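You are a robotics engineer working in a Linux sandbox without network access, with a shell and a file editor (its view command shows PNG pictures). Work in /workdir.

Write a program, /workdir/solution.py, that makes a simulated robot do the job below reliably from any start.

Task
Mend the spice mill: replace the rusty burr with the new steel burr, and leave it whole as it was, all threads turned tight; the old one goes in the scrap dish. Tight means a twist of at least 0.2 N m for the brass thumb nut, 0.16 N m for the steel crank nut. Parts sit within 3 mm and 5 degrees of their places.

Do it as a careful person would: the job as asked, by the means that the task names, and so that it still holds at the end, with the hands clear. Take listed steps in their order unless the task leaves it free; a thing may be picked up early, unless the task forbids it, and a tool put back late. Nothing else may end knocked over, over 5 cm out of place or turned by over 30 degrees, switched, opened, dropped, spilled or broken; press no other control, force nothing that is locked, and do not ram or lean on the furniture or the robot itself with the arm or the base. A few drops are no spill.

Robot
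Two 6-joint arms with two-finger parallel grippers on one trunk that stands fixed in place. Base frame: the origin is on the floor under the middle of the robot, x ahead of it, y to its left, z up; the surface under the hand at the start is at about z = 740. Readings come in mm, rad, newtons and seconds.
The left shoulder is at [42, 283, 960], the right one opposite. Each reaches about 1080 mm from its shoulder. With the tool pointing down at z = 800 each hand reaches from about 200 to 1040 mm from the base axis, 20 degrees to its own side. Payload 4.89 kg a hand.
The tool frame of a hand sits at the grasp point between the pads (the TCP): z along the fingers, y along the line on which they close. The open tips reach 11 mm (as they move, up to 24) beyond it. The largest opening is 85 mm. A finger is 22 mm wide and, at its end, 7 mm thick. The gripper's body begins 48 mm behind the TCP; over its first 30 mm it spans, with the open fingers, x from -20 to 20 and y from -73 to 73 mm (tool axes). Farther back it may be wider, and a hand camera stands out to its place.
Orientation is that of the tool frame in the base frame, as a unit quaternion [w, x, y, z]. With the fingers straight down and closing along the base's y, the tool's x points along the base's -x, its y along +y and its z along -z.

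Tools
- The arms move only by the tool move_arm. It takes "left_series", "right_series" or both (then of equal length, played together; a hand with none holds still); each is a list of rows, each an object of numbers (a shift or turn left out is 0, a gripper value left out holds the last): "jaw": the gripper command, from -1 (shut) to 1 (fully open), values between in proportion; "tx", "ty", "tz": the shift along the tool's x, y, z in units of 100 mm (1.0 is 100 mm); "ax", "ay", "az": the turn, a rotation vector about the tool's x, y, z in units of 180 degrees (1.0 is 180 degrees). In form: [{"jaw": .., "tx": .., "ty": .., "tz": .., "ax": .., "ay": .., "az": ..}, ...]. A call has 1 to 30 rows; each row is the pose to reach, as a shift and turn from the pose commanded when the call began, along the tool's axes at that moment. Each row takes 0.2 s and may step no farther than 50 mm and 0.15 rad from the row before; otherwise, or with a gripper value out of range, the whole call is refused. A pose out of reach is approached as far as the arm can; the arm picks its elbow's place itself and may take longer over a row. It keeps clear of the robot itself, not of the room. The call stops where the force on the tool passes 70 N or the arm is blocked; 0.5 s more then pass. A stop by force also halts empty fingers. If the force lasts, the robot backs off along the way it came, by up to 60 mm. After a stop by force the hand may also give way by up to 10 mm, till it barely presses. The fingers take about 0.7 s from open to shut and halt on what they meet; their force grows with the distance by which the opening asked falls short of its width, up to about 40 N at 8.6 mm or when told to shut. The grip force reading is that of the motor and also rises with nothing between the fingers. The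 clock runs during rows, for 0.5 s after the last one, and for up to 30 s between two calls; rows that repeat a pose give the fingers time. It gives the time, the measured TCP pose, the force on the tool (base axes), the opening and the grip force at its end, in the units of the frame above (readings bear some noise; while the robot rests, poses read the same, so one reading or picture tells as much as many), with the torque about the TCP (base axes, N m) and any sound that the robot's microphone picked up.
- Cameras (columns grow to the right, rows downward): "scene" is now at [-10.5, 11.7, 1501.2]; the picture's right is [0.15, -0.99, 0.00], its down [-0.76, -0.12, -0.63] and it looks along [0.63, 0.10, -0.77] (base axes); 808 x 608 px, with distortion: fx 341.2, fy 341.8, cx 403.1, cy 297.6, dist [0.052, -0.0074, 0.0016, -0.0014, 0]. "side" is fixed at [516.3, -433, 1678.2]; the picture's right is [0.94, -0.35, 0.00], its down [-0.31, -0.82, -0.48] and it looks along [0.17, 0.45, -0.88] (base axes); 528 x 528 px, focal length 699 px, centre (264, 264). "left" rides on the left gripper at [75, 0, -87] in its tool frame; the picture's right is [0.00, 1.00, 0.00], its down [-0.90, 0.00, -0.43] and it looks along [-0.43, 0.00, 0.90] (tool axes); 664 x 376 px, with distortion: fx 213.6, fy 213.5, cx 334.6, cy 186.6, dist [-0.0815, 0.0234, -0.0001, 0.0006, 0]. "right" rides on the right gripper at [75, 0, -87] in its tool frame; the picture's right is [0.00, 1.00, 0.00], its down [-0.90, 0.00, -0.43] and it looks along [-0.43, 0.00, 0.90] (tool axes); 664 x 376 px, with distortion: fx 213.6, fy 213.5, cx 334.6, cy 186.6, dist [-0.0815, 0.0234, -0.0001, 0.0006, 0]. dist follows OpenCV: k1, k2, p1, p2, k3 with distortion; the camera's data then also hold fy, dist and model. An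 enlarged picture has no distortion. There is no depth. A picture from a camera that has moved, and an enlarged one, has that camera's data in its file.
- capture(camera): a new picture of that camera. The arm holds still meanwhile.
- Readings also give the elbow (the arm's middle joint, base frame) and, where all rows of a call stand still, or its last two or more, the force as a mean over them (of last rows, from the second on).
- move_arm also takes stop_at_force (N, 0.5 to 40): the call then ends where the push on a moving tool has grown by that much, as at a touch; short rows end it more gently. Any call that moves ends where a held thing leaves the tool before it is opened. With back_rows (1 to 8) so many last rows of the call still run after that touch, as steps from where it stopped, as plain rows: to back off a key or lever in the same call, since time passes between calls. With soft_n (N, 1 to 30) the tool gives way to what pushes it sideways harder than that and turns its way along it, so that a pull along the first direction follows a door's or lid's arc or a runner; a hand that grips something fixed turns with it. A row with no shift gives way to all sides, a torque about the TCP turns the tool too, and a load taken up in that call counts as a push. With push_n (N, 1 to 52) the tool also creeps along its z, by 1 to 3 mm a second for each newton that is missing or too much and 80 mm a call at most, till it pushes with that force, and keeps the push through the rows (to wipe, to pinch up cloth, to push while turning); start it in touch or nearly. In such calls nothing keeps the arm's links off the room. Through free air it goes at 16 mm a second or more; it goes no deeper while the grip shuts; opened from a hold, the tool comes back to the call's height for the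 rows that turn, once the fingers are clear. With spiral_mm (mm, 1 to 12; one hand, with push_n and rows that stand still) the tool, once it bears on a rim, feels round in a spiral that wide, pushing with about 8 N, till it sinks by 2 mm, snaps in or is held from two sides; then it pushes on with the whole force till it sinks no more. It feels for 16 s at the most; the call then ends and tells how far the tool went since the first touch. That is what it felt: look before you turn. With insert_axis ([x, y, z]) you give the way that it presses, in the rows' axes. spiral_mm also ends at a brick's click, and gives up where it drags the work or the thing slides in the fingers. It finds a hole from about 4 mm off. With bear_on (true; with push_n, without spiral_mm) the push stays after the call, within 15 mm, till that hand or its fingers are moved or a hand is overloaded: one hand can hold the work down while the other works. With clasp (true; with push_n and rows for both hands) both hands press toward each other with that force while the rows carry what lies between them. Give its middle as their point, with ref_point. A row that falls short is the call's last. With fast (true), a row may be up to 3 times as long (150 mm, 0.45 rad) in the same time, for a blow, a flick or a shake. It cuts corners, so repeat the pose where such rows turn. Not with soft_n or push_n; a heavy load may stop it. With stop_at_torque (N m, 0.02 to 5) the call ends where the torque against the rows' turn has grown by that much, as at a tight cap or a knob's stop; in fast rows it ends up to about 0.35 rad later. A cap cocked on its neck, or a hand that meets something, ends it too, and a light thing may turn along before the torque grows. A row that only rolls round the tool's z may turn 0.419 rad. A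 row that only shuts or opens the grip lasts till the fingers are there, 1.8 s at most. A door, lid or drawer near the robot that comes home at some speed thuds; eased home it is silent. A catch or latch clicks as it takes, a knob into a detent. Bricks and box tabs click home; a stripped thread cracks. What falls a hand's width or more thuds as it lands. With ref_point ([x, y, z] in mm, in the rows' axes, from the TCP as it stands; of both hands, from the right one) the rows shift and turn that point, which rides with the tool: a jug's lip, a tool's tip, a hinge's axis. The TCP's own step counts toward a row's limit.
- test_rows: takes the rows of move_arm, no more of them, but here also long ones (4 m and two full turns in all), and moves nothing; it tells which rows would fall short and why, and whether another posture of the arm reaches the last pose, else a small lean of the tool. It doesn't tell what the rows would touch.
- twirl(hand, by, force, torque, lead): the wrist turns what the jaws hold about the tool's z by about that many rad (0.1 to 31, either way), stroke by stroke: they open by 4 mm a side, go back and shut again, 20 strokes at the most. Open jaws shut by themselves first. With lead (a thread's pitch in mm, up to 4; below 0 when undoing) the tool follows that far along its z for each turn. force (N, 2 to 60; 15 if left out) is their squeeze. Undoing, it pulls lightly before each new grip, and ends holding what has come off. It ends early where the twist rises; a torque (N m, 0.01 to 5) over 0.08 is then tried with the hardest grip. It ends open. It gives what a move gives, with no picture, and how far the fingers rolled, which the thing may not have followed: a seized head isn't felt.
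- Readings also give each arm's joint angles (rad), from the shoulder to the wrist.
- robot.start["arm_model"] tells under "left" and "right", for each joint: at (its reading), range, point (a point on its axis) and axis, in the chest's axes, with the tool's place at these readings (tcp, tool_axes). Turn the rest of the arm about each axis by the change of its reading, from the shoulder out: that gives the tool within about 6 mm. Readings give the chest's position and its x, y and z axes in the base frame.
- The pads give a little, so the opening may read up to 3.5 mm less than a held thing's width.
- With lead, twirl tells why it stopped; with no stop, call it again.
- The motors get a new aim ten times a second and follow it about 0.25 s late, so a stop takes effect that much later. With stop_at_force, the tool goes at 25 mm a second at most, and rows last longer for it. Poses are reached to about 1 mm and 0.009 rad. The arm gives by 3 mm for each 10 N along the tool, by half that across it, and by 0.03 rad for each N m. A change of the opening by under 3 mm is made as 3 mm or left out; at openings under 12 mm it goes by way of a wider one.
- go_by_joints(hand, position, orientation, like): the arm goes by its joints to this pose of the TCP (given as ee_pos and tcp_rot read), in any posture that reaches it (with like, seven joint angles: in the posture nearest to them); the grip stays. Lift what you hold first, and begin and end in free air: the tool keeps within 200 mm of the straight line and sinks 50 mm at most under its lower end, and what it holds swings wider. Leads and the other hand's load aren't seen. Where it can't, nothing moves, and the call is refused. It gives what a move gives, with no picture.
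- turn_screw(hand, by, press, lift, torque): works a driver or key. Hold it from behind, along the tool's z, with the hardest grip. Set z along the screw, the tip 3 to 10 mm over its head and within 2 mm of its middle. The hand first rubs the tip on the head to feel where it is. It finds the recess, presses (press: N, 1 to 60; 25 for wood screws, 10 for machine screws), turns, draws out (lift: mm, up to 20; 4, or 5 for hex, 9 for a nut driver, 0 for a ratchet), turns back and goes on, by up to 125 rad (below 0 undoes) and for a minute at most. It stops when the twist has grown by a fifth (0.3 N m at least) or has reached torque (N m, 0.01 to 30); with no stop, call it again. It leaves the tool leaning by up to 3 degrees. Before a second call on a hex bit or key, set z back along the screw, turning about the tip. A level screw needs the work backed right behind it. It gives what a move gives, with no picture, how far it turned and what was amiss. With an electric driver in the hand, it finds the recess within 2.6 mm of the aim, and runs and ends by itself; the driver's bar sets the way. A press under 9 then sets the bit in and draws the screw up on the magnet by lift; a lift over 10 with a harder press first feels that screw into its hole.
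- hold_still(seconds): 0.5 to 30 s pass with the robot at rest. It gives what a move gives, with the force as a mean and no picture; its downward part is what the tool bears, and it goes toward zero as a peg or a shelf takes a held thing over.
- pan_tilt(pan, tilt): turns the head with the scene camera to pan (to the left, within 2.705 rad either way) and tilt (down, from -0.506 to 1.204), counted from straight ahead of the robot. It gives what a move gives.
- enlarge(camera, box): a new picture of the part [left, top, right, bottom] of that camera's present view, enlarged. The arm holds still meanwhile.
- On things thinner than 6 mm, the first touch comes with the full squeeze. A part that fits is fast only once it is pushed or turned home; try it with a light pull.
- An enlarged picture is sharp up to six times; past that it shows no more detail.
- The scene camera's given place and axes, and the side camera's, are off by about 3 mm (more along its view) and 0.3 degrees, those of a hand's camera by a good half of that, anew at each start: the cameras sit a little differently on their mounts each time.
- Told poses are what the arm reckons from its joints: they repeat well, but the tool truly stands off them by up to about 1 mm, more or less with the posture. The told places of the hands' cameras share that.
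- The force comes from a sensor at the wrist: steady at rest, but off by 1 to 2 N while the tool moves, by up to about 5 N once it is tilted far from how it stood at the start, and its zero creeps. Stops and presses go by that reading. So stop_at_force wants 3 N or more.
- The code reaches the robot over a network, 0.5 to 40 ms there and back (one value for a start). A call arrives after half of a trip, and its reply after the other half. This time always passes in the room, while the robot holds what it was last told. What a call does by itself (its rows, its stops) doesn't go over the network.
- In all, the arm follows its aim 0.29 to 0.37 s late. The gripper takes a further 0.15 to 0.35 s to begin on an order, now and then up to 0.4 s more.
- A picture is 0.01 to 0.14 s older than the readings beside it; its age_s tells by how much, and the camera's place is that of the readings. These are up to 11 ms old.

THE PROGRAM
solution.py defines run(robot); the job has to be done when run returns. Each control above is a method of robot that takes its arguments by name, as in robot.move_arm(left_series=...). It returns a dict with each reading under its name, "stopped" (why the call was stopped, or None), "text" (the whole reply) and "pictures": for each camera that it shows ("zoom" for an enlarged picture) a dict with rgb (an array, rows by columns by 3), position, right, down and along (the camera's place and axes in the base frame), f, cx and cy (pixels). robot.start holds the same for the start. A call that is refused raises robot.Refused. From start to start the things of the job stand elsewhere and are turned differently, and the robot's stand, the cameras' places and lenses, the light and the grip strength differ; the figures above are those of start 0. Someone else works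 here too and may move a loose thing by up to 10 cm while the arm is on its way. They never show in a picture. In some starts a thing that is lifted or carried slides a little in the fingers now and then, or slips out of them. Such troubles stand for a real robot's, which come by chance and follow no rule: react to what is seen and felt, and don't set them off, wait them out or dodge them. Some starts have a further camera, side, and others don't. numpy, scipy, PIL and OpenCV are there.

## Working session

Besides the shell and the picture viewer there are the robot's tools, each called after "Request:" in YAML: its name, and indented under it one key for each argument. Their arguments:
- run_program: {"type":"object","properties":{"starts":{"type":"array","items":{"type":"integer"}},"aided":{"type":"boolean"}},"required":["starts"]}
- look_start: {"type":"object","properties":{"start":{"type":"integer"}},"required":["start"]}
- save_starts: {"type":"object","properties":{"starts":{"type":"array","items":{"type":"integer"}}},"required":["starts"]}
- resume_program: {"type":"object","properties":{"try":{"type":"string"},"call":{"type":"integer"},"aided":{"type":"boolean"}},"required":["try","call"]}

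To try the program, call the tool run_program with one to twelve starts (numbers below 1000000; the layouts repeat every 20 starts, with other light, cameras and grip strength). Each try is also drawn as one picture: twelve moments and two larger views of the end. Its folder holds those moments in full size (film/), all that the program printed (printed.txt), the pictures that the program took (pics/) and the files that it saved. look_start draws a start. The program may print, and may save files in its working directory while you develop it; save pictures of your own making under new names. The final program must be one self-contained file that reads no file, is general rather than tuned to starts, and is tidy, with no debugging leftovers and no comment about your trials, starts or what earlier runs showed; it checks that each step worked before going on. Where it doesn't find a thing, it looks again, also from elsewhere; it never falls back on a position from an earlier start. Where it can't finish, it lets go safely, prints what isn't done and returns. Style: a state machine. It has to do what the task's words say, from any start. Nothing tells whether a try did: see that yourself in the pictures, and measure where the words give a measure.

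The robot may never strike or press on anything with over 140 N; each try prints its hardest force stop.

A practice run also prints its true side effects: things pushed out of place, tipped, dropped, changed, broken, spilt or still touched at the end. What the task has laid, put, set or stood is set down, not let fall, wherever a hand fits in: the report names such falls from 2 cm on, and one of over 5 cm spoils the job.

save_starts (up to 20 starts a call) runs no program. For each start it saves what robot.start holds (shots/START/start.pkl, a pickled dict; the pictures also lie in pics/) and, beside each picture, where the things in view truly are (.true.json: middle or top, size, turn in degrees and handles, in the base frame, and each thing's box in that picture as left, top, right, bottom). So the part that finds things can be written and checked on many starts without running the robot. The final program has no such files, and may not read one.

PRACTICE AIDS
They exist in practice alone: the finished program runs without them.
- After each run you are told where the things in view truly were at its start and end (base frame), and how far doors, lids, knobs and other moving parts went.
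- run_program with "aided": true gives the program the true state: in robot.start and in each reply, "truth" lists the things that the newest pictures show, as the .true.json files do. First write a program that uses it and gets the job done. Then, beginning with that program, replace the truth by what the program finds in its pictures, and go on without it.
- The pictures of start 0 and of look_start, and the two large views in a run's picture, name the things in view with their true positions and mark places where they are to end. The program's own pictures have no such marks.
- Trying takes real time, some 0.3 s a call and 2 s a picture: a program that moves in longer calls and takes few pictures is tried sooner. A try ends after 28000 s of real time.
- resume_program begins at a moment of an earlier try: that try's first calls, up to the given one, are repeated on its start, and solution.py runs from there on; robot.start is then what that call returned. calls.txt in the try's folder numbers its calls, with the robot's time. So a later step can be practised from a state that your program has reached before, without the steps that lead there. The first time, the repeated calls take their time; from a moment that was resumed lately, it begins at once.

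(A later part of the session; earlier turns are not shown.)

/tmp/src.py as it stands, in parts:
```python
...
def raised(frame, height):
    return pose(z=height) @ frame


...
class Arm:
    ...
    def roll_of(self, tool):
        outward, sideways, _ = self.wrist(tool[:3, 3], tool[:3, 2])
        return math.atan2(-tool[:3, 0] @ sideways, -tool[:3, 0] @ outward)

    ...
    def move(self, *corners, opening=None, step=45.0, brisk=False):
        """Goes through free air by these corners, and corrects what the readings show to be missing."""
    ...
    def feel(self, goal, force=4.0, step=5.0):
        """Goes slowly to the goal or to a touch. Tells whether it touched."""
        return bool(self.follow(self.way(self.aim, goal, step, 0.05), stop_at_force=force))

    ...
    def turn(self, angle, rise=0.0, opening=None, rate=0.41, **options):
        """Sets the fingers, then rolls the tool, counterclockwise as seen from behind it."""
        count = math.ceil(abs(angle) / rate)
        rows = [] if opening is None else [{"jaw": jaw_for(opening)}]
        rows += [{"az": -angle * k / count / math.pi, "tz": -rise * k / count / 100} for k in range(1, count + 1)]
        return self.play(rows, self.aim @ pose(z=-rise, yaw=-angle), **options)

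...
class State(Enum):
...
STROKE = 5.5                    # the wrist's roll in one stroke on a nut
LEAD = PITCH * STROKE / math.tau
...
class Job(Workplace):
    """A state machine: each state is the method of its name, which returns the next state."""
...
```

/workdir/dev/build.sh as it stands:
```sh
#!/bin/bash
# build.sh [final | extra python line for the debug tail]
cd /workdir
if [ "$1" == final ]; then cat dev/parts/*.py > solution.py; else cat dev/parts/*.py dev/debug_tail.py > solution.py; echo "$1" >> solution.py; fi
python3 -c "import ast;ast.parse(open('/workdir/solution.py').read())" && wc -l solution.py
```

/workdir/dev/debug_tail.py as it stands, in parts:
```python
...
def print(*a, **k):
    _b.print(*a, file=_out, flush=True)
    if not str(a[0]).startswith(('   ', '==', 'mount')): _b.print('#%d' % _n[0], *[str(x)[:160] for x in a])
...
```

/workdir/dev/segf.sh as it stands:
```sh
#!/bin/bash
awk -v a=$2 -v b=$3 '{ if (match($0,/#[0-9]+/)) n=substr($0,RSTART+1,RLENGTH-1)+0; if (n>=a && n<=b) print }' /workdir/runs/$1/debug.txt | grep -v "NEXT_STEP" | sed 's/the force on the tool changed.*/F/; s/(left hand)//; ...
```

```bash
cd /workdir && dev/segf.sh 029_start27 71 99 170 | head -40; echo; dev/segf.sh 029_start33 252 279 170 | head -40
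```

```text
== APPROACH brass thumb nut #71 208s cpu 106
 grasp left TABLE (498.0 196.0 870.0 y-169.0 t0.0) w 26 rest tilt 0 place lean 0
 fit MILL (475.3 116.2 740.0 y-15.7 t0.0) sup 0.77/0.76 d [-0.39 -0.6 0. ] dyaw 0.0 pics [74]
 #76 216s l rows 7 {'saf': 6} (497.5 195.5 869.9 y-168.7 t0.1) w -2.75 F [ 0. -0.5 0.7] Tz 0.03 op 35.1 
== UNSCREW brass thumb nut #76 216s cpu 106
 #77 220s l rows 15 (496.8 197.1 870.8 y146.6 t0.3) w 2.76 F [0.2 4.5 1.2] Tz -0.01 op 25.4 
 #78 224s l rows 15 (497.8 195.1 870.9 y-168.9 t0.2) w -2.75 F [ 0.2 -0.5 0.2] Tz 0.02 op 35.1 
 #79 228s l rows 15 (497.5 196.7 871.8 y146.2 t0.2) w 2.75 F [-0.8 2.4 0.8] Tz -0.02 op 26.1 
 #80 232s l rows 15 (498.0 194.9 871.4 y-168.9 t0.1) w -2.75 F [ 0. -0.7 -0.2] Tz 0.01 op 35.5 
 #81 236s l rows 15 (497.8 196.4 872.5 y146.2 t0.1) w 2.75 F [-0.5 3. 0.2] Tz -0.03 op 25.4 
 #82 240s l rows 15 (497.8 194.9 872.6 y-168.9 t0.4) w -2.75 F [ 0.1 -0.2 0.2] Tz -0.01 op 35.1 
 #83 244s l rows 15 (497.9 196.1 873.3 y146.3 t0.1) w 2.75 F [-0.4 2.8 1.1] Tz 0.00 op 26.1 
 #84 248s l rows 15 (497.8 195.1 873.4 y-169.0 t0.2) w -2.75 F [ 0.4 -0.1 -0.4] Tz -0.01 op 34.7 
 #85 253s l rows 15 (497.8 196.2 874.2 y146.3 t0.1) w 2.75 F [-0.3 3.4 1.1] Tz -0.02 op 25.4 
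 #86 257s l rows 15 (498.1 195.2 874.3 y-168.9 t0.1) w -2.75 F [ 0.8 -0.5 0.5] Tz 0.00 op 35.1 
 #87 261s l rows 15 (497.9 196.5 874.9 y146.2 t0.0) w 2.75 F [-0.6 2.8 0.7] Tz -0.04 op 26.1 
 #88 265s l rows 15 (497.7 194.9 875.3 y-169.0 t0.0) w -2.75 F [0.2 0.9 0.2] Tz -0.01 op 34.7 
 #89 269s l rows 15 (497.7 195.9 876.3 y146.6 t0.0) w 2.76 F [-0.2 3.2 0.9] Tz 0.01 op 25.4 
 #90 270s l rows 1 {'saf': 4.0} (497.8 195.9 877.5 y146.6 t0.1) w 2.76 F [ 0.3 3.8 -0.9] Tz 0.00 op 25.4 
 #91 271s l rows 1 {'saf': 4.0} (497.8 195.8 880.2 y146.5 t0.1) w 2.76 F [ 0.7 1.2 -0.7] Tz -0.02 op 25.4 row 1 : F
 #93 276s l rows 15 (497.7 194.9 875.5 y-169.4 t0.3) w -2.76 F [-0.5 0.1 -0.1] Tz 0.00 op 35.1 
 #94 280s l rows 15 (497.9 198.1 875.4 y106.6 t0.6) w 2.06 F [ 1.1 0.8 -0.2] Tz 0.01 op 0.0 row 14 : the held thing left the tool; the commanded 
brass thumb nut: it slipped out of the fingers
== RECOVER brass thumb nut #94 280s cpu 106
 #95 282s l rows 1 (498.0 199.7 874.3 y106.5 t0.8) w 2.06 F [ 0.4 6.5 -2.6] Tz -0.10 op 34.3 
== LOCATE brass thumb nut #96 283s cpu 106
 fit MILL (475.6 115.3 740.0 y-14.8 t0.0) sup 0.19/0.17 d [ 0.3 -0.96 0. ] dyaw 0.9 pics [98, 100, 102]
 fit MILL (475.8 115.0 740.0 y-14.7 t0.0) sup 0.19/0.18 d [ 0.25 -0.23 -0. ] dyaw 0.1 pics [98, 100, 102]
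 fit MILL (475.6 114.2 740.0 y-14.5 t0.0) sup 0.20/0.18 d [-0.01 -1.04 0. ] dyaw 0.3 pics [98, 100, 102]
 search MILL 4s ['(462.7 91.2 740.0 y-6.6 t0.0) 0.75/0.70', '(462.7 91.2 740.0 y-6.6 t0.0) 0.75/0.70', '(462.6 91.2 740.0 y-96.6 t0.0) 0.53/0.40'] pics [105, 107]
 fit MILL (463.2 91.2 740.0 y-6.6 t0.0) sup 0.77/0.75 d [0.42 0.03 0. ] dyaw 0.0 pics [110, 112, 114]
 fit BRASS_NUT (472.7 172.9 851.0 y2.1 t0.8) sup 0.72/0.72 d [-0.99 -1.08 0. ] dyaw 2.1 pics [110, 112, 114]
 fit BRASS_NUT (472.7 173.5 850.0 y-4.4 t2.0) sup 0.73/0.70 d [-0.91 -0.42 5.02] dyaw -4.4 pics [110, 112, 114]
 fit BRASS_NUT (472.7 172.5 851.4 y8.5 t1.2) sup 0.71/0.70 d [-0.94 1.56 -5.6 ] dyaw 8.5 pics [110, 112, 114]
 fit BRASS_NUT (472.8 173.0 850.9 y2.1 t0.0) sup 0.73/0.73 d [ 0.2 0.1 -0.12] dyaw -0.0 pics [110, 112, 114]
 HUNT brass thumb nut 24s on mill middle [473. 173. 859.] mill [463. 91.] TRUE []

 #252 622s l rows 7 {'saf': 6} (520.1 196.6 764.9 y-11.1 t0.1) w -0.01 F [-0.1 -0.7 -1.1] Tz 0.01 op 40.7 
== PICK brass thumb nut #252 622s cpu 120
 #253 623s l rows 1 (520.1 196.6 764.9 y-11.1 t0.1) w -0.01 F [-0.1 -0.6 -1. ] Tz 0.01 op 25.1 
 #254 624s l rows 1 {'saf': 8} (519.7 196.6 769.6 y-11.1 t0.1) w -0.01 F [-0.4 0. -3. ] Tz -0.01 op 25.1 
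== FIT_IN brass thumb nut #255 625s cpu 120
 held brass thumb nut d [-0.34 1.09 -0.2 ] turn [ 0.01 0.02 -0. ] sup 0.80 pic 257 
 fit MILL (371.0 77.9 740.0 y9.7 t0.0) sup 0.73/0.69 d [ 1.92 -1.59 0. ] dyaw 0.4 pics [257]
 #259 631s l rows 4 {'saf': 4.0} (356.3 158.2 875.7 y-12.3 t0.2) w 0.17 F [ 0. -0.7 -1.6] Tz -0.02 op 25.1 row 4 : F
== SCREW_ON brass thumb nut #259 631s cpu 120
 #260 632s l rows 1 (356.3 158.2 875.7 y-12.3 t0.2) w 0.17 F [-0.1 -0.5 -1. ] Tz 0.00 op 35.3 
 #262 636s l rows 1 (357.1 158.0 876.2 y136.0 t0.1) w 2.75 F [-2.7 -2.8 -1.5] Tz 0.00 op 25.1 
 #263 640s l rows 14 {'push_n': 3, 'stop_at_tor': 0.1} (357.1 158.1 875.0 y-179.1 t0.0) w -2.75 F [-4.3 -3.7 4.1] Tz 0.02 op 25.1 
 #264 644s l rows 15 (357.4 159.1 873.3 y135.8 t0.1) w 2.75 F [ 0.1 0.1 -1.6] Tz 0.00 op 35.7 
 #265 650s l rows 15 {'stop_at_tor': 0.08} (357.0 158.3 872.5 y-179.5 t0.2) w -2.75 F [-3.6 -3.9 -0.5] Tz 0.02 op 25.5 
 #266 654s l rows 15 (357.7 158.1 872.3 y135.8 t0.2) w 2.75 F [-0.3 0.7 -1.9] Tz 0.00 op 35.0 
 #267 658s l rows 15 {'stop_at_tor': 0.08} (357.0 158.0 871.7 y-179.4 t0.2) w -2.75 F [-0.1 0.2 -1.9] Tz 0.01 op 25.1 
 #268 662s l rows 15 (357.8 158.7 871.7 y136.0 t0.3) w 2.75 F [-0.2 0.4 -2.1] Tz 0.00 op 35.3 
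 #269 667s l rows 15 {'stop_at_tor': 0.08} (357.2 158.2 871.0 y-179.5 t0.3) w -2.75 F [-0.6 -0.1 -1.3] Tz 0.02 op 25.8 
 #270 671s l rows 15 (358.0 158.5 871.1 y136.0 t0.3) w 2.75 F [-0.5 0.1 -1.6] Tz -0.01 op 35.0 
 #271 676s l rows 15 {'stop_at_tor': 0.08} (357.1 158.4 870.1 y-179.7 t0.2) w -2.75 F [-0.5 0.4 -1.5] Tz 0.01 op 25.1 
 #272 680s l rows 15 (357.3 158.9 869.9 y135.6 t0.5) w 2.75 F [-0.5 0.7 -1.4] Tz -0.01 op 35.3 
 #273 685s l rows 15 {'stop_at_tor': 0.08} (357.0 158.1 869.0 y-179.5 t0.2) w -2.75 F [-3. 0.4 -0.5] Tz 0.03 op 25.8 
 #274 689s l rows 15 (357.5 158.8 869.1 y135.6 t0.1) w 2.74 F [-0.4 0.7 -1.6] Tz -0.02 op 35.0 
 #275 692s l rows 15 {'stop_at_tor': 0.08} (356.9 158.4 869.1 y29.5 t0.2) w 0.89 F [ 0. 0.3 -1.7] Tz 0.00 op 25.1 row 7 : the torque grew by the amount asked; the comm
 #276 694s l rows 4 (357.0 158.4 869.2 y87.2 t0.2) w 1.90 F [ 0.2 0.1 -2.2] Tz -0.02 op 35.3 
 #277 698s l rows 18 {'stop_at_tor': 0.30000000000000004} (356.8 158.5 869.1 y29.8 t0.1) w 0.90 F [-0.4 0.9 -1.4] Tz 0.02 op 25.5 
 #278 700s l rows 1 (356.8 158.5 869.1 y29.8 t0.1) w 0.90 F [-0.1 0.5 -1.6] Tz 0.00 op 35.3 
 #279 704s l rows 18 {'stop_at_tor': 0.30000000000000004} (356.8 158.6 869.1 y-27.4 t0.1) w -0.10 F [ 0.6 0.7 -1.1] Tz -0.01 op 25.5 
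```

```bash
cd /workdir && cat > /tmp/probe.py <<'E'
_RESUME=('029_start27',76,'UNSCREW')
def _probe(self):
    arm, part = self.arm, self.part
    _n[0] = 93
    arm.aim = arm.at
    def say(tag, s): _b.print(tag, 'roll %.2f' % arm.roll_of(arm.at), arm.at[:3,3].round(1), 'F', arm.force, 'T', arm.torque, 'op', arm.opening, (s or '')[:60])
    say('start', None)
    s = arm.turn(STROKE, LEAD, opening=0, stop_at_torque=0.1); say('ccw', s)
    if s:
        for k in range(3):
            s = arm.turn(0.05, rate=0.05); say('more', s)
    arm.turn(STROKE / 2 - arm.roll_of(arm.aim), opening=35); say('back', None)
    s = arm.turn(-STROKE, -LEAD, opening=0, stop_at_torque=0.1); say('cw', s)
    for k in range(3):
        s = arm.turn(STROKE / 2 - arm.roll_of(arm.aim), LEAD, opening=0, stop_at_torque=0.1); say('ccw', s)
        b = arm.aim
        s = arm.feel(raised(b, 2)); say('pull', s)
        if arm.at[2,3] > b[2,3] + 1:
            s = arm.feel(raised(b, 6)); say('pull6', s); break
        arm.move(b)
        arm.turn(-STROKE / 2 - arm.roll_of(arm.aim), opening=35)
    return State.DONE
Job.unscrew = _probe
E
dev/build.sh "$(cat /tmp/probe.py)"
```

```text
2181 solution.py
```

Request:
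resume_program:
  try: "029_start27"
  call: 93

```text
start 27: the program ran to its end; ended at 298 s after 10 calls; force stops 0; side effects: none; picture: runs/030_start27/film.png
truly, at the start (base frame, mm): wooden spice mill middle [477.0, 116.0, 836.0], turned -151.0 degrees; steel burr middle [681.0, 408.0, 786.0], turned -46.0 degrees; copper hopper middle [477.0, 116.0, 873.0], turned -106.0 degrees; mill crank middle [440.0, 127.0, 925.0], turned 164.0 degrees; brass thumb nut middle [500.0, 195.0, 853.0], turned -151.0 degrees; brass thumb nut middle [454.0, 38.0, 853.0], turned -151.0 degrees; steel crank nut middle [477.0, 116.0, 927.0], turned -151.0 degrees; rusty burr middle [477.0, 116.0, 880.0], turned 164.0 degrees; spice scrap top [683.0, -99.0, 744.0], turned -86.0 degrees; spare part board middle [640.0, 427.0, 750.0], turned -102.0 degrees; striped t-shirt middle [724.0, 726.0, 771.0], its own corners (two of the hem, then the upper outer ends) [[758.0, 698.0, 742.0], [700.0, 709.0, 741.0], [638.0, 694.0, 741.0], [772.0, 763.0, 741.0]], the middle of its top edge [660.0, 745.0, 759.0], 20% lying open; scrap dish middle [683.0, -99.0, 752.0], turned -86.0 degrees
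truly, at the end (base frame, mm): wooden spice mill middle [476.0, 117.0, 836.0], turned -150.0 degrees; steel burr middle [681.0, 408.0, 786.0], turned -46.0 degrees; copper hopper middle [476.0, 117.0, 873.0], turned -105.0 degrees; mill crank middle [520.0, -136.0, 758.0], turned 102.0 degrees; brass thumb nut middle [498.0, 196.0, 859.0], turned -116.0 degrees; brass thumb nut middle [455.0, 38.0, 853.0], turned -150.0 degrees; steel crank nut middle [685.0, 120.0, 747.0], turned 119.0 degrees; rusty burr middle [476.0, 117.0, 880.0], turned 75.0 degrees; spice scrap top [683.0, -99.0, 744.0], turned -86.0 degrees
truly, parts that move: spice mill drawer slides from 0 (shut) to 70 (open) mm: 0 at the start, 0 to 0 on the way, 0 at the end
start roll -2.76 [497.8 194.9 875.5] F [-0.5  0.1 -0.1] T [-0.04 -0.06  0.  ] op 35.1 
ccw roll -2.67 [497.3 196.1 875.2] F [-2.1 -0.4  0.5] T [ 0.08 -0.01  0.02] op 25.7 stopped in row 3 (left hand): the torque grew by the amount 
more roll -2.62 [497.3 196.  875.2] F [-1.1 -0.1  0.3] T [ 0.01 -0.11 -0.01] op 25.7 
more roll -2.57 [497.3 196.  875.2] F [0.1 0.2 0.4] T [-0.03  0.02 -0.01] op 25.7 
more roll -2.52 [497.3 196.  875.3] F [-0.3 -0.8  0.2] T [ 0.11 -0.02 -0.04] op 25.7 
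back roll 2.75 [497.3 196.  875.2] F [0.2 0.  0. ] T [ 0.    0.03 -0.01] op 35.1 
cw roll -2.75 [497.3 196.3 874.3] F [0.  0.5 0. ] T [-0.03  0.03  0.02] op 25.7 
ccw roll 2.75 [497.5 196.2 875.4] F [-0.6  0.1  0.4] T [-0.05 -0.04 -0.03] op 25.7 
#103 Stopped: 'bool' object is not subscriptable
#103 Not done: brass thumb nut set aside
#103 Not done: brass thumb nut set aside
#103 Not done: hopper set aside
#103 Not done: rusty burr put in the scrap dish
#103 Not done: steel burr fitted to the mill
#103 Not done: hopper fitted to the mill
#103 Not done: brass thumb nut fitted to the mill
#103 Not done: brass thumb nut fitted to the mill
#103 Not done: crank fitted to the mill
#103 Not done: steel crank nut fitted to the mill
#103 END real 15s sim 298s
```

```bash
cd /workdir && wc -l dev/parts/*.py && cat dev/build.sh && cat dev/sub.py
```

```text
  236 dev/parts/10_geometry.py
   78 dev/parts/20_models.py
  312 dev/parts/30_vision.py
  223 dev/parts/40_arm.py
  280 dev/parts/50_world.py
  347 dev/parts/55_workplace.py
  513 dev/parts/60_job.py
 1989 total
#!/bin/bash
# build.sh [final | extra python line for the debug tail]
cd /workdir
if [ "$1" == final ]; then cat dev/parts/*.py > solution.py; else cat dev/parts/*.py dev/debug_tail.py > solution.py; echo "$1" >> solution.py; fi
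python3 -c "import ast;ast.parse(open('/workdir/solution.py').read())" && wc -l solution.py
def sub(p, pairs):
    p='/workdir/dev/'+p; s=open(p).read()
    for a,b in pairs:
        assert s.count(a)==1,(p,a,s.count(a))
        s=s.replace(a,b)
    open(p,'w').write(s)
def between(p, a, b, new):
    p='/workdir/dev/'+p; s=open(p).read(); assert s.count(a)==1,(a,s.count(a)); i=s.index(a); j=s.index(b,i+1) if b else len(s)
    open(p,'w').write(s[:i]+new+s[j:])
```

```bash
cd /workdir && sed -n 1,520p dev/parts/60_job.py
```

```text
# ---------------------------------------------------------------- the job

class State(Enum):
    SURVEY = auto()
    NEXT_STEP = auto()
    LOCATE = auto()
    APPROACH = auto()
    UNSCREW = auto()
    PICK = auto()
    SET_DOWN = auto()
    FIT_IN = auto()
    ALIGN = auto()
    SCREW_ON = auto()
    UNCOVER = auto()
    RECOVER = auto()
    CHECK = auto()
    GIVE_UP = auto()
    DONE = auto()


class Goal(Enum):
    TABLE = "set aside"
    DISH = "put in the scrap dish"
    MILL = "fitted to the mill"


STROKE = 5.5                    # the wrist's roll in one stroke on a nut
LEAD = PITCH * STROKE / math.tau
NUT_SLACK = 9.0
PATIENCE = 120                  # states that one step may take


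class Job(Workplace):
    """A state machine: each state is the method of its name, which returns the next state."""

    def __init__(self, robot):
        super().__init__(robot)
        self.put_off = []           # nuts that have to wait till the hopper is off
        self.steps = self.plan()
        self.part, self.goal = self.steps[0]
        self.errand = self.goal     # where the part is taken now; the table may be a stop on its way
        self.grasp = None
        self.surveyed = self.checked = False
        self.patience = PATIENCE
        self.trouble = "too many tries"

    def run(self):
        state = State.SURVEY
        while state is not State.DONE:
            self.patience -= 1
            try:
                state = getattr(self, state.name.lower())() if self.patience > 0 else self.give_up()
            except (Setback, self.robot.Refused) as setback:
                print(f"{self.part.name}: {setback}")
                self.trouble = str(setback)
                state = State.UNCOVER if isinstance(setback, Unavailable) else State.RECOVER
            except Exception as impasse:
                self.trouble, state = str(impasse), State.GIVE_UP

    # Planning

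    def plan(self):
        """All steps of the job, each a part and its goal."""
        world = self.world
        outer = [world.steel_nut, world.crank, *world.brass_nuts, world.hopper]
        return [*[(part, Goal.TABLE) for part in sorted(outer, key=lambda part: part in self.put_off)],
                (world.old_burr, Goal.DISH), *[(part, Goal.MILL) for part in (world.new_burr, *reversed(outer))]]

    def survey(self):
        """Finds the mill, the dish, the new burr and all that is in the way."""
        world = self.world
        for views in self.overviews():
            self.read_overview(views)
            if world.dish is not None and world.leaflet is not None:
                break
        if world.dish is None:
            raise Impasse(f"the {'mill' if world.mill is None else 'scrap dish'} can't be found")
        self.park(self.arms[1])
        if not self.sight_crank(self.calibrate()):
            raise Setback("the crank isn't seen on the mill")
        if world.new_burr.lost:
            self.hunt(world.new_burr)
        world.table = TableMap(views[0], world.mill[:3, 3], world.solids())
        self.surveyed = True
        return State.NEXT_STEP

    def is_done(self, part, goal):
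        if goal is Goal.TABLE:
            return self.world.on_table(part)
        return part.settled and (part.on_mill if goal is Goal.MILL else self.world.in_dish(part))

    def next_step(self):
        while self.steps and self.is_done(*self.steps[0]):
            self.steps.pop(0)
            self.patience = PATIENCE
        if not self.steps:
            return State.CHECK
        self.part, self.goal = self.steps[0]
        return State.LOCATE if self.part.lost else State.APPROACH

    def locate(self):
        self.patience -= 5
        self.hunt(self.part)
        return State.NEXT_STEP

    def last_stop(self):
        """A point over the place where the part is to end."""
        world = self.world
        return carry(world.dish, 200 * UP) if self.part is world.old_burr else carry(world.mill, 300 * UP)

    def choose_grasp(self):
        """Sets the arm, the grasp and the errand."""
        world, part = self.world, self.part
        at = world.pose_of(part)
        grip = carry(at, part.grip_z * UP)
        for arm in sorted(self.arms, key=lambda arm: not arm.reaches_down(grip, grip + 150 * UP, self.last_stop())):
            self.errand = self.goal if arm.reaches_down(self.last_stop()) else Goal.TABLE
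            if part.on_mill and part.turns and arm.reaches_down(grip):
                tool = arm.rolled(grip, STROKE / 2 if self.goal is Goal.MILL else -STROKE / 2)
                self.grasp = Grasp(inverse(at) @ tool, part.holds[0], resting(part.solids))
            else:
                self.grasp = grasp_from_above(world, arm, part, self.errand is Goal.MILL)
            if self.grasp is None and not part.on_mill:
                self.errand = Goal.TABLE
                self.grasp = grasp_from_above(world, arm, part, False) or grasp_aslant(world, arm, part)
            if self.grasp is not None:
                self.use(arm)
                return
        raise Unavailable("no hand has room to grasp it")

    def tools_for(self, targets):
        """Tool poses within reach that bring the held part to one of these poses, the least roll first."""
        arm = self.arm
        tools = [target @ inverse(self.part.in_hand) for target in targets]
        return sorted((tool for tool in tools if arm.reaches(tool, raised(tool, 100))),
                      key=lambda tool: abs(arm.roll_of(tool) - 0.5 * arm.roll_of(arm.aim)))

    def knob_inward(self, at):
        """The tool pose that holds the crank by quarter turns from this pose, so that it points over the table."""
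        def over_table(tool):
            return self.world.table.to_edge_at(carry(tool @ self.part.in_hand, [(220, 0, 0)]))

        return max(self.tools_for([at @ pose(yaw=quarters * math.pi / 2) for quarters in range(4)]),
                   key=over_table, default=at @ inverse(self.part.in_hand))

    def place_for(self):
        """The tool pose that sets the held part in the dish or on the table, with room around it."""
        world = self.world
        if self.errand is Goal.DISH:
            places, obstacles = [raised(world.dish, DISH_FLOOR)], world.solids(DISH)
        else:
            arms = [arm for arm in (self.arm, *self.arms) if arm.reaches_down(self.last_stop())]
            places, obstacles = world.free_places(self.part, [self.arm, *arms[:1]]), world.obstacles()
        options = []
        for rank, place in enumerate(islice(places, 30)):
            for k, tool in enumerate(self.tools_for([place @ rest for rest in yaws(self.grasp.rest, math.tau, 0.4)])):
                body = self.body(tool, self.grasp.width + SLACK)
                ends = points_on(placed(self.held(), tool))
                room = min(gap(body, obstacles, 40), world.table.to_edge_at(ends) - 20)
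                options.append((room - k - 2 * rank, room, tool))
                if room >= 40:
                    break
            if options and max(room for _, room, _ in options) >= 40:
                break
        options = [option for option in options if option[1] > 12]
        if not options:
            raise Setback("there is no room to set it down")
        return max(options, key=lambda option: option[0])[2]

    # Taking a part

    def approach(self):
        """Brings the open fingers round the part as it is now seen."""
        world, part = self.world, self.part
        self.choose_grasp()
        on_thread = part.on_mill and part.turns
        self.travel(backed(world.pose_of(part) @ self.grasp.tool, HOVER),
                    self.grasp.width + (NUT_SLACK if on_thread else SLACK))
        if part.on_mill and self.goal is Goal.MILL and not on_thread:
            return State.ALIGN
        if not part.on_mill:
            self.sight_loose(part, part.pose)
        elif not self.sight_mill([self.look_at(part, world.pose_of(part))]):
            return State.APPROACH
        if part.lost:
            return State.LOCATE
        self.reach_down(world.pose_of(part) @ self.grasp.tool)
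        if on_thread:
            return State.SCREW_ON if self.goal is Goal.MILL else State.UNSCREW
        return State.PICK

    def reach_down(self, tool):
        arm = self.arm
        arm.move(backed(tool, 35))
        if arm.feel(tool, 6) and np.linalg.norm(arm.at[:3, 3] - tool[:3, 3]) > 3:
            raise Setback("the fingers touched something on the way down")

    def check_grip(self, margin=3.5):
        if abs(self.arm.opening - self.grasp.width) > margin:
            raise Setback(f"the fingers shut to {self.arm.opening:.0f} mm, not on the part")

    def unscrew(self):
        """Turns the nut stroke by stroke until it follows a light pull."""
        arm, part = self.arm, self.part
        idle = arm.force[2]
        part.settled = False
        if part.lift > 1.5:         # a nut that fell back on its thread jams unless it is first run on a little
            arm.turn(STROKE)
            arm.turn(-STROKE, -LEAD, opening=0)
            part.lift -= LEAD
        for _ in range(15):
            arm.turn(STROKE, LEAD, opening=0)
            self.check_grip()
            part.lift = min(part.lift + LEAD, part.turns)
            if part.lift > part.turns - 1.0:
                before, height = arm.aim, arm.at[2, 3]
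                arm.feel(raised(before, 2))
                if arm.at[2, 3] > height + 1 and arm.force[2] > idle - 2.5 and not arm.feel(raised(before, 6)):
                    return self.lift_off(inverse(pointing_down(part.grip_z * UP, 0)))
                arm.move(before)
            arm.turn(-STROKE, opening=part.width + NUT_SLACK)
        raise Setback("it doesn't come off its thread")

    def pick(self):
        """Shuts the fingers, which bring the part to their middle and square to them."""
        arm, centre = self.arm, self.grasp.hold.centre
        arm.grip(0)
        self.check_grip()
        seen = inverse(arm.at) @ self.world.pose_of(self.part)
        axis = seen[:3, 2]
        squared = twist(carry(seen, centre) * [1, 0, 1], np.cross(axis, unit(axis * [1, 0, 1])))
        before = arm.aim
        if arm.feel(raised(before, 5), 8):
            arm.move(before)
            raise Setback("something holds it down")
        return self.lift_off(squared @ rotation(seen) @ inverse(pose(*centre)))

    def lift_off(self, in_hand):
        part = self.part
        part.lose(None)
        part.in_hand, self.arm.holding = in_hand, self.grasp.width
        self.draw_up()
        return State.FIT_IN if self.errand is Goal.MILL else State.SET_DOWN

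    def draw_up(self):
        """Raises the held part clear of what it stood on."""
        arm, part = self.arm, self.part
        at = arm.at @ part.in_hand
        off_peg = apart(at, self.world.seat_of(part))
        if part is self.world.crank and off_peg < 4 and tilt_of(at) < 0.1:
            arm.move(self.knob_inward(at))
        rise = TABLE_Z + part.peg_top + 16 - lowest(placed(part.solids, at)) if off_peg < 20 else 0
        arm.move(raised(arm.aim, max(rise, 25)), step=20.0)

    def sight_held(self, view):
        """Updates how the part sits in the hand from a picture. Tells whether it has slid."""
        arm, part, before = self.arm, self.part, self.part.in_hand
        view.screens = placed(gripper(arm.opening), arm.at)

        def match_from(in_hand, play):
            return fit(part.solids, arm.at @ in_hand, [view], 4, play, axes=arm.at[:3, :3])

        match = match_from(before, SLID if part.turns and tilt_of(arm.at @ DOWN) < 0.2 else SWUNG)
        if match.support < 0.52:
            centre, down = carry(before, self.grasp.hold.centre), -arm.at[2, :3] * [1, 0, 1]
            other = best_of(match_from(pose(*centre + slide * down, pitch=swing) @ pose(*-centre) @ before, SWUNG)
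                            for slide in (0, 5, 10) for swing in (0, 0.15, -0.15, 0.4, -0.4, 0.8, -0.8))
            match = other if other.support > match.support + 0.08 else match
        if match.support > 0.4:
            part.in_hand = inverse(arm.at) @ match.pose
        view.screens = placed([*gripper(arm.opening), *self.held()], arm.at)
        change = inverse(before) @ part.in_hand
        return np.linalg.norm(change[:3, 3]) > 4 or tilt_of(change) > 0.08

    # Putting it down

    def let_go(self, back=HOVER):
        self.part.in_hand = None
        self.arm.grip(self.grasp.width + 12)
        self.arm.move(backed(self.arm.aim, back))

    def set_down(self):
        """Lowers the held part by feel onto the table or into the dish."""
        arm, world, part = self.arm, self.world, self.part
        level = TABLE_Z + DISH_FLOOR * (self.errand is Goal.DISH)
        tool = self.place_for()
        self.travel(raised(tool, 45))
        view = arm.look(part.middle(arm.at @ part.in_hand), 1.3, self.held())
        if self.sight_held(view) or self.errand is Goal.DISH and not self.sight_dish(view):
            return State.SET_DOWN
        if not (arm.feel(raised(tool, 8)) or arm.feel(raised(tool, -12), step=2.5)):
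            raise Setback("it didn't touch down")
        if lowest(self.body(arm.at, arm.opening)) > level + 5:
            self.sight_held(self.look_at(part, arm.at @ part.in_hand))
        at = arm.at @ part.in_hand
        if lowest(self.body(arm.at, arm.opening)) > level + 7:
            world.table.avoid(part.middle(at))
            raise Setback("something is in the way where it should stand")
        part.lose(at)
        self.let_go()
        standing = pose(*at[:2, 3], level, yaw_of(at))
        if tilt_of(at) < 0.6:
            part.settled = True
            self.sight_loose(part, standing)
        elif part.turns and tilt_of(at) > 2.9:
            self.sight_loose(part, standing @ part.turned(over=True))
        return State.NEXT_STEP

    def fit_in(self):
        """Lines the held part up over its seat and lowers it in by feel."""
        arm, world, part = self.arm, self.world, self.part
        seat = world.seat_of(part, part.turns * PITCH)
        tools = self.tools_for([seat @ pose(yaw=turn) for turn in seat_turns(part)])
        if not tools or tilt_of(tools[0] @ DOWN) > 0.2:
            raise Setback("it can't be brought to its seat in this grasp")
        tool = self.knob_inward(seat) if part is world.crank else tools[0]
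        turn = inverse(seat) @ tool @ part.in_hand
        over = TABLE_Z + part.peg_top - seat[2, 3]
        self.travel(raised(tool, over + 22))
        view = arm.look(carry(seat, 0.8 * over * UP), 1.6, self.held())
        slid = self.sight_held(view)
        if not self.sight_mill([view]) or slid:
            return State.FIT_IN
        seat = world.seat_of(part, part.turns * PITCH) @ turn
        arm.move(raised(seat @ inverse(part.in_hand), over + 6))
        self.lower_in(seat)
        if part is world.crank:
            arm.move(raised(arm.at @ part.in_hand @ inverse(part.in_hand @ turn), 1.5))
        part.on_mill, part.lift = True, part.turns * PITCH
        if part.turns:
            part.in_hand = None
            return State.SCREW_ON
        self.let_go(max(HOVER, TABLE_Z + SPINDLE_TOP + 35 - arm.at[2, 3]))
        return State.ALIGN

    def lower_in(self, seat):
        arm, part = self.arm, self.part

        def short():
            return (arm.at @ part.in_hand)[2, 3] - seat[2, 3]

        for attempt in range(7):
            arm.feel(raised(arm.aim, -max(short(), 0) - 5))
            if short() > 2.2:
                self.sight_held(self.look_at(part, arm.at @ part.in_hand))
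            if short() < -4:
                if part.turns:              # a nut that is upside down slides over its thread
                    part.in_hand, self.grasp.rest = part.in_hand @ part.turned(over=True), resting(part.solids, -UP)
                raise Setback("it went past its seat")
            if short() < (3.5 if attempt else 2.2):
                return
            if part.turns or attempt % 2 == 0:
                arm.spiral(4)
            else:
                arm.wiggle(0.04 * (attempt + 1))
        raise Setback(f"it stays {short():.0f} mm over its seat")

    def seen_off_seat(self, part, views):
        """How the part stands relative to its seat in these pictures; None if it isn't seen there."""
        seat = self.world.seat_of(part)
        turns = np.array([0, -2, 2, -4, 4]) * (0.08 if part.radius < 50 else 0.03) if part.period else [0]
        match = best_of(fit(part.solids, seat @ pose(yaw=turn), views, 2.5, ON_PEG, self.world.solids(part))
                        for turn in turns)
        off = inverse(seat) @ match.pose
        return off if match.support > 0.4 and off[2, 3] < 3.5 else None

    def align(self):
        """Checks that the part is down on its seat, and turns it the way that it was."""
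        arm, world, part = self.arm, self.world, self.part
        for last_look in (False, False, True):
            views = [self.look_at(part, world.seat_of(part))]
            if not self.sight_mill(views):
                return State.APPROACH
            if part is world.new_burr:
                views.append(arm.look(carry(world.seat_of(part), 70 * UP), 5))
            off = self.seen_off_seat(part, views)
            if off is None:
                raise Setback("it isn't down on its seat")
            if last_look or abs(yaw_of(off)) < (0.03 if part is world.new_burr else 0.06):
                break
            hover = arm.aim
            self.reach_down(pointing_down(carry(world.seat_of(part), part.grip_z * UP), yaw_of(hover @ DOWN)))
            arm.turn(-yaw_of(off), opening=0, rate=0.04, stop_at_torque=0.1)
            arm.grip(part.width + 12)
            arm.move(hover)
        part.settled = True
        return State.NEXT_STEP

    def screw_on(self):
        """Runs the nut down its thread with a light grip, and tightens it."""
        arm, world, part = self.arm, self.world, self.part
        loose, snug = part.width + NUT_SLACK, part.width - 4
        arm.grip(loose)
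        arm.move(arm.rolled(carry(world.pose_of(part), part.grip_z * UP), STROKE / 2), brisk=True)
        arm.grip(snug)
        self.check_grip(2.3)
        for stroke in range(15):
            rolled_from = arm.roll_of(arm.aim)
            if stroke == 0:
                met = arm.turn(-STROKE, push_n=3, stop_at_torque=0.1)
            else:
                met = arm.turn(-STROKE, -LEAD * (part.lift > -1), snug, stop_at_torque=0.08)
            self.check_grip(2.3)
            part.lift -= PITCH * (rolled_from - arm.roll_of(arm.at)) / math.tau
            if met and self.tighten():
                break
            arm.turn(STROKE / 2 - arm.roll_of(arm.aim), opening=loose)
        else:
            self.steps.insert(0, (part, Goal.TABLE))
            raise Setback("it doesn't get tight")
        if part.lift > 2.5:
            self.steps.insert(0, (part, Goal.TABLE))
            raise Setback("it binds before its seat")
        part.lift, part.settled = 0.0, True
        arm.move(backed(arm.aim, HOVER))
        return State.NEXT_STEP

    def tighten(self):
        """Turns the nut with the hardest grip. Tells whether it twice bore more than the twist asked."""
        arm, part, borne = self.arm, self.part, 0
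        arm.turn(1.9 - arm.roll_of(arm.aim), opening=part.width + NUT_SLACK)
        for margin in (0.1, 0.1, 0.04, 0.04):
            borne += bool(arm.turn(-1.0, opening=0, rate=0.06, stop_at_torque=part.torque + margin))
            arm.grip(part.width + NUT_SLACK)
            if borne == 2:
                return True
        return False

    # Trouble and the end

    def uncover(self):
        """A fallen nut may lie in or under the hopper, so the mill is taken apart first."""
        part = self.part
        if part.turns and not part.on_mill and self.world.hopper.on_mill and part not in self.put_off:
            self.put_off.append(part)
            self.steps, self.patience = self.plan(), PATIENCE
            return State.NEXT_STEP
        self.patience -= PATIENCE // 4
        return State.RECOVER

    def recover(self):
        """Sets a held part aside for a new grasp; else frees the hand and looks for the part anew."""
        arm, part = self.arm, self.part
        if arm.holding:
            self.errand = Goal.TABLE
            self.draw_up()
            return State.SET_DOWN
        if not self.surveyed:
            return State.SURVEY
        if not part.lost:
            part.lose(self.world.pose_of(part) if part.in_hand is None else arm.at @ part.in_hand)
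        arm.grip(max(arm.opening, (self.grasp.width if self.grasp else 0) + NUT_SLACK))
        if arm.at[2, 3] < CEILING:
            with suppress(FellShort):
                arm.move(backed(arm.aim, HOVER))
        return State.NEXT_STEP

    def check(self):
        """Looks the mill and the dish over. A nut or the old burr that isn't in place is seen to once more."""
        world = self.world
        for _ in range(2):
            views = self.views_around(carry(world.mill, 140 * UP), 150, 1.5, (-1.8, 0, 1.8))
            if self.sight_mill(views):
                break
        amiss = [(part, Goal.MILL) for part in world.parts if part.on_mill and part is not world.new_burr
                 and self.seen_off_seat(part, views) is None]
        if not self.scrap_is_in_dish():
            amiss.append((world.old_burr, Goal.DISH))
        self.steps = amiss
        if amiss and not self.checked and all(part.turns or goal is Goal.DISH for part, goal in amiss):
            self.checked = True
            for part, goal in amiss:
                part.lose(world.seat_of(part) if goal is Goal.MILL else world.dish)
            return State.NEXT_STEP
        if amiss:
            raise Impasse("not all parts are seen in their places")
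        self.park(self.arm)
        print("The mill is mended.")
        return State.DONE

    def scrap_is_in_dish(self):
        world, scrap = self.world, self.world.old_burr
        self.use(self.arm_for(carry(world.dish, 200 * UP)))
        views = self.views_around(world.dish[:3, 3], 170, 1.5, (0,))
        match = fit(scrap.solids, scrap.pose, views, 6, ON_TABLE, world.solids(scrap))
        return match.support > 0.42

    def give_up(self):
        """Puts down what the hand holds, takes the hand away and tells what is left to do."""
        arm = self.arm
        self.errand = Goal.TABLE
        for _ in range(3):
            with suppress(Exception):
                if arm.holding:
                    self.draw_up()
                    self.set_down()
        with suppress(Exception):
            if arm.holding:
                arm.feel(raised(arm.aim, TABLE_Z - arm.aim[2, 3]))
        with suppress(Exception):
            arm.grip(max(arm.opening, 40))
            self.park(arm)
        print(f"Stopped: {self.trouble}")
        for part, goal in self.steps:
            print(f"Not done: {part.name} {goal.value}")
        return State.DONE


def run(robot):
    Job(robot).run()
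```

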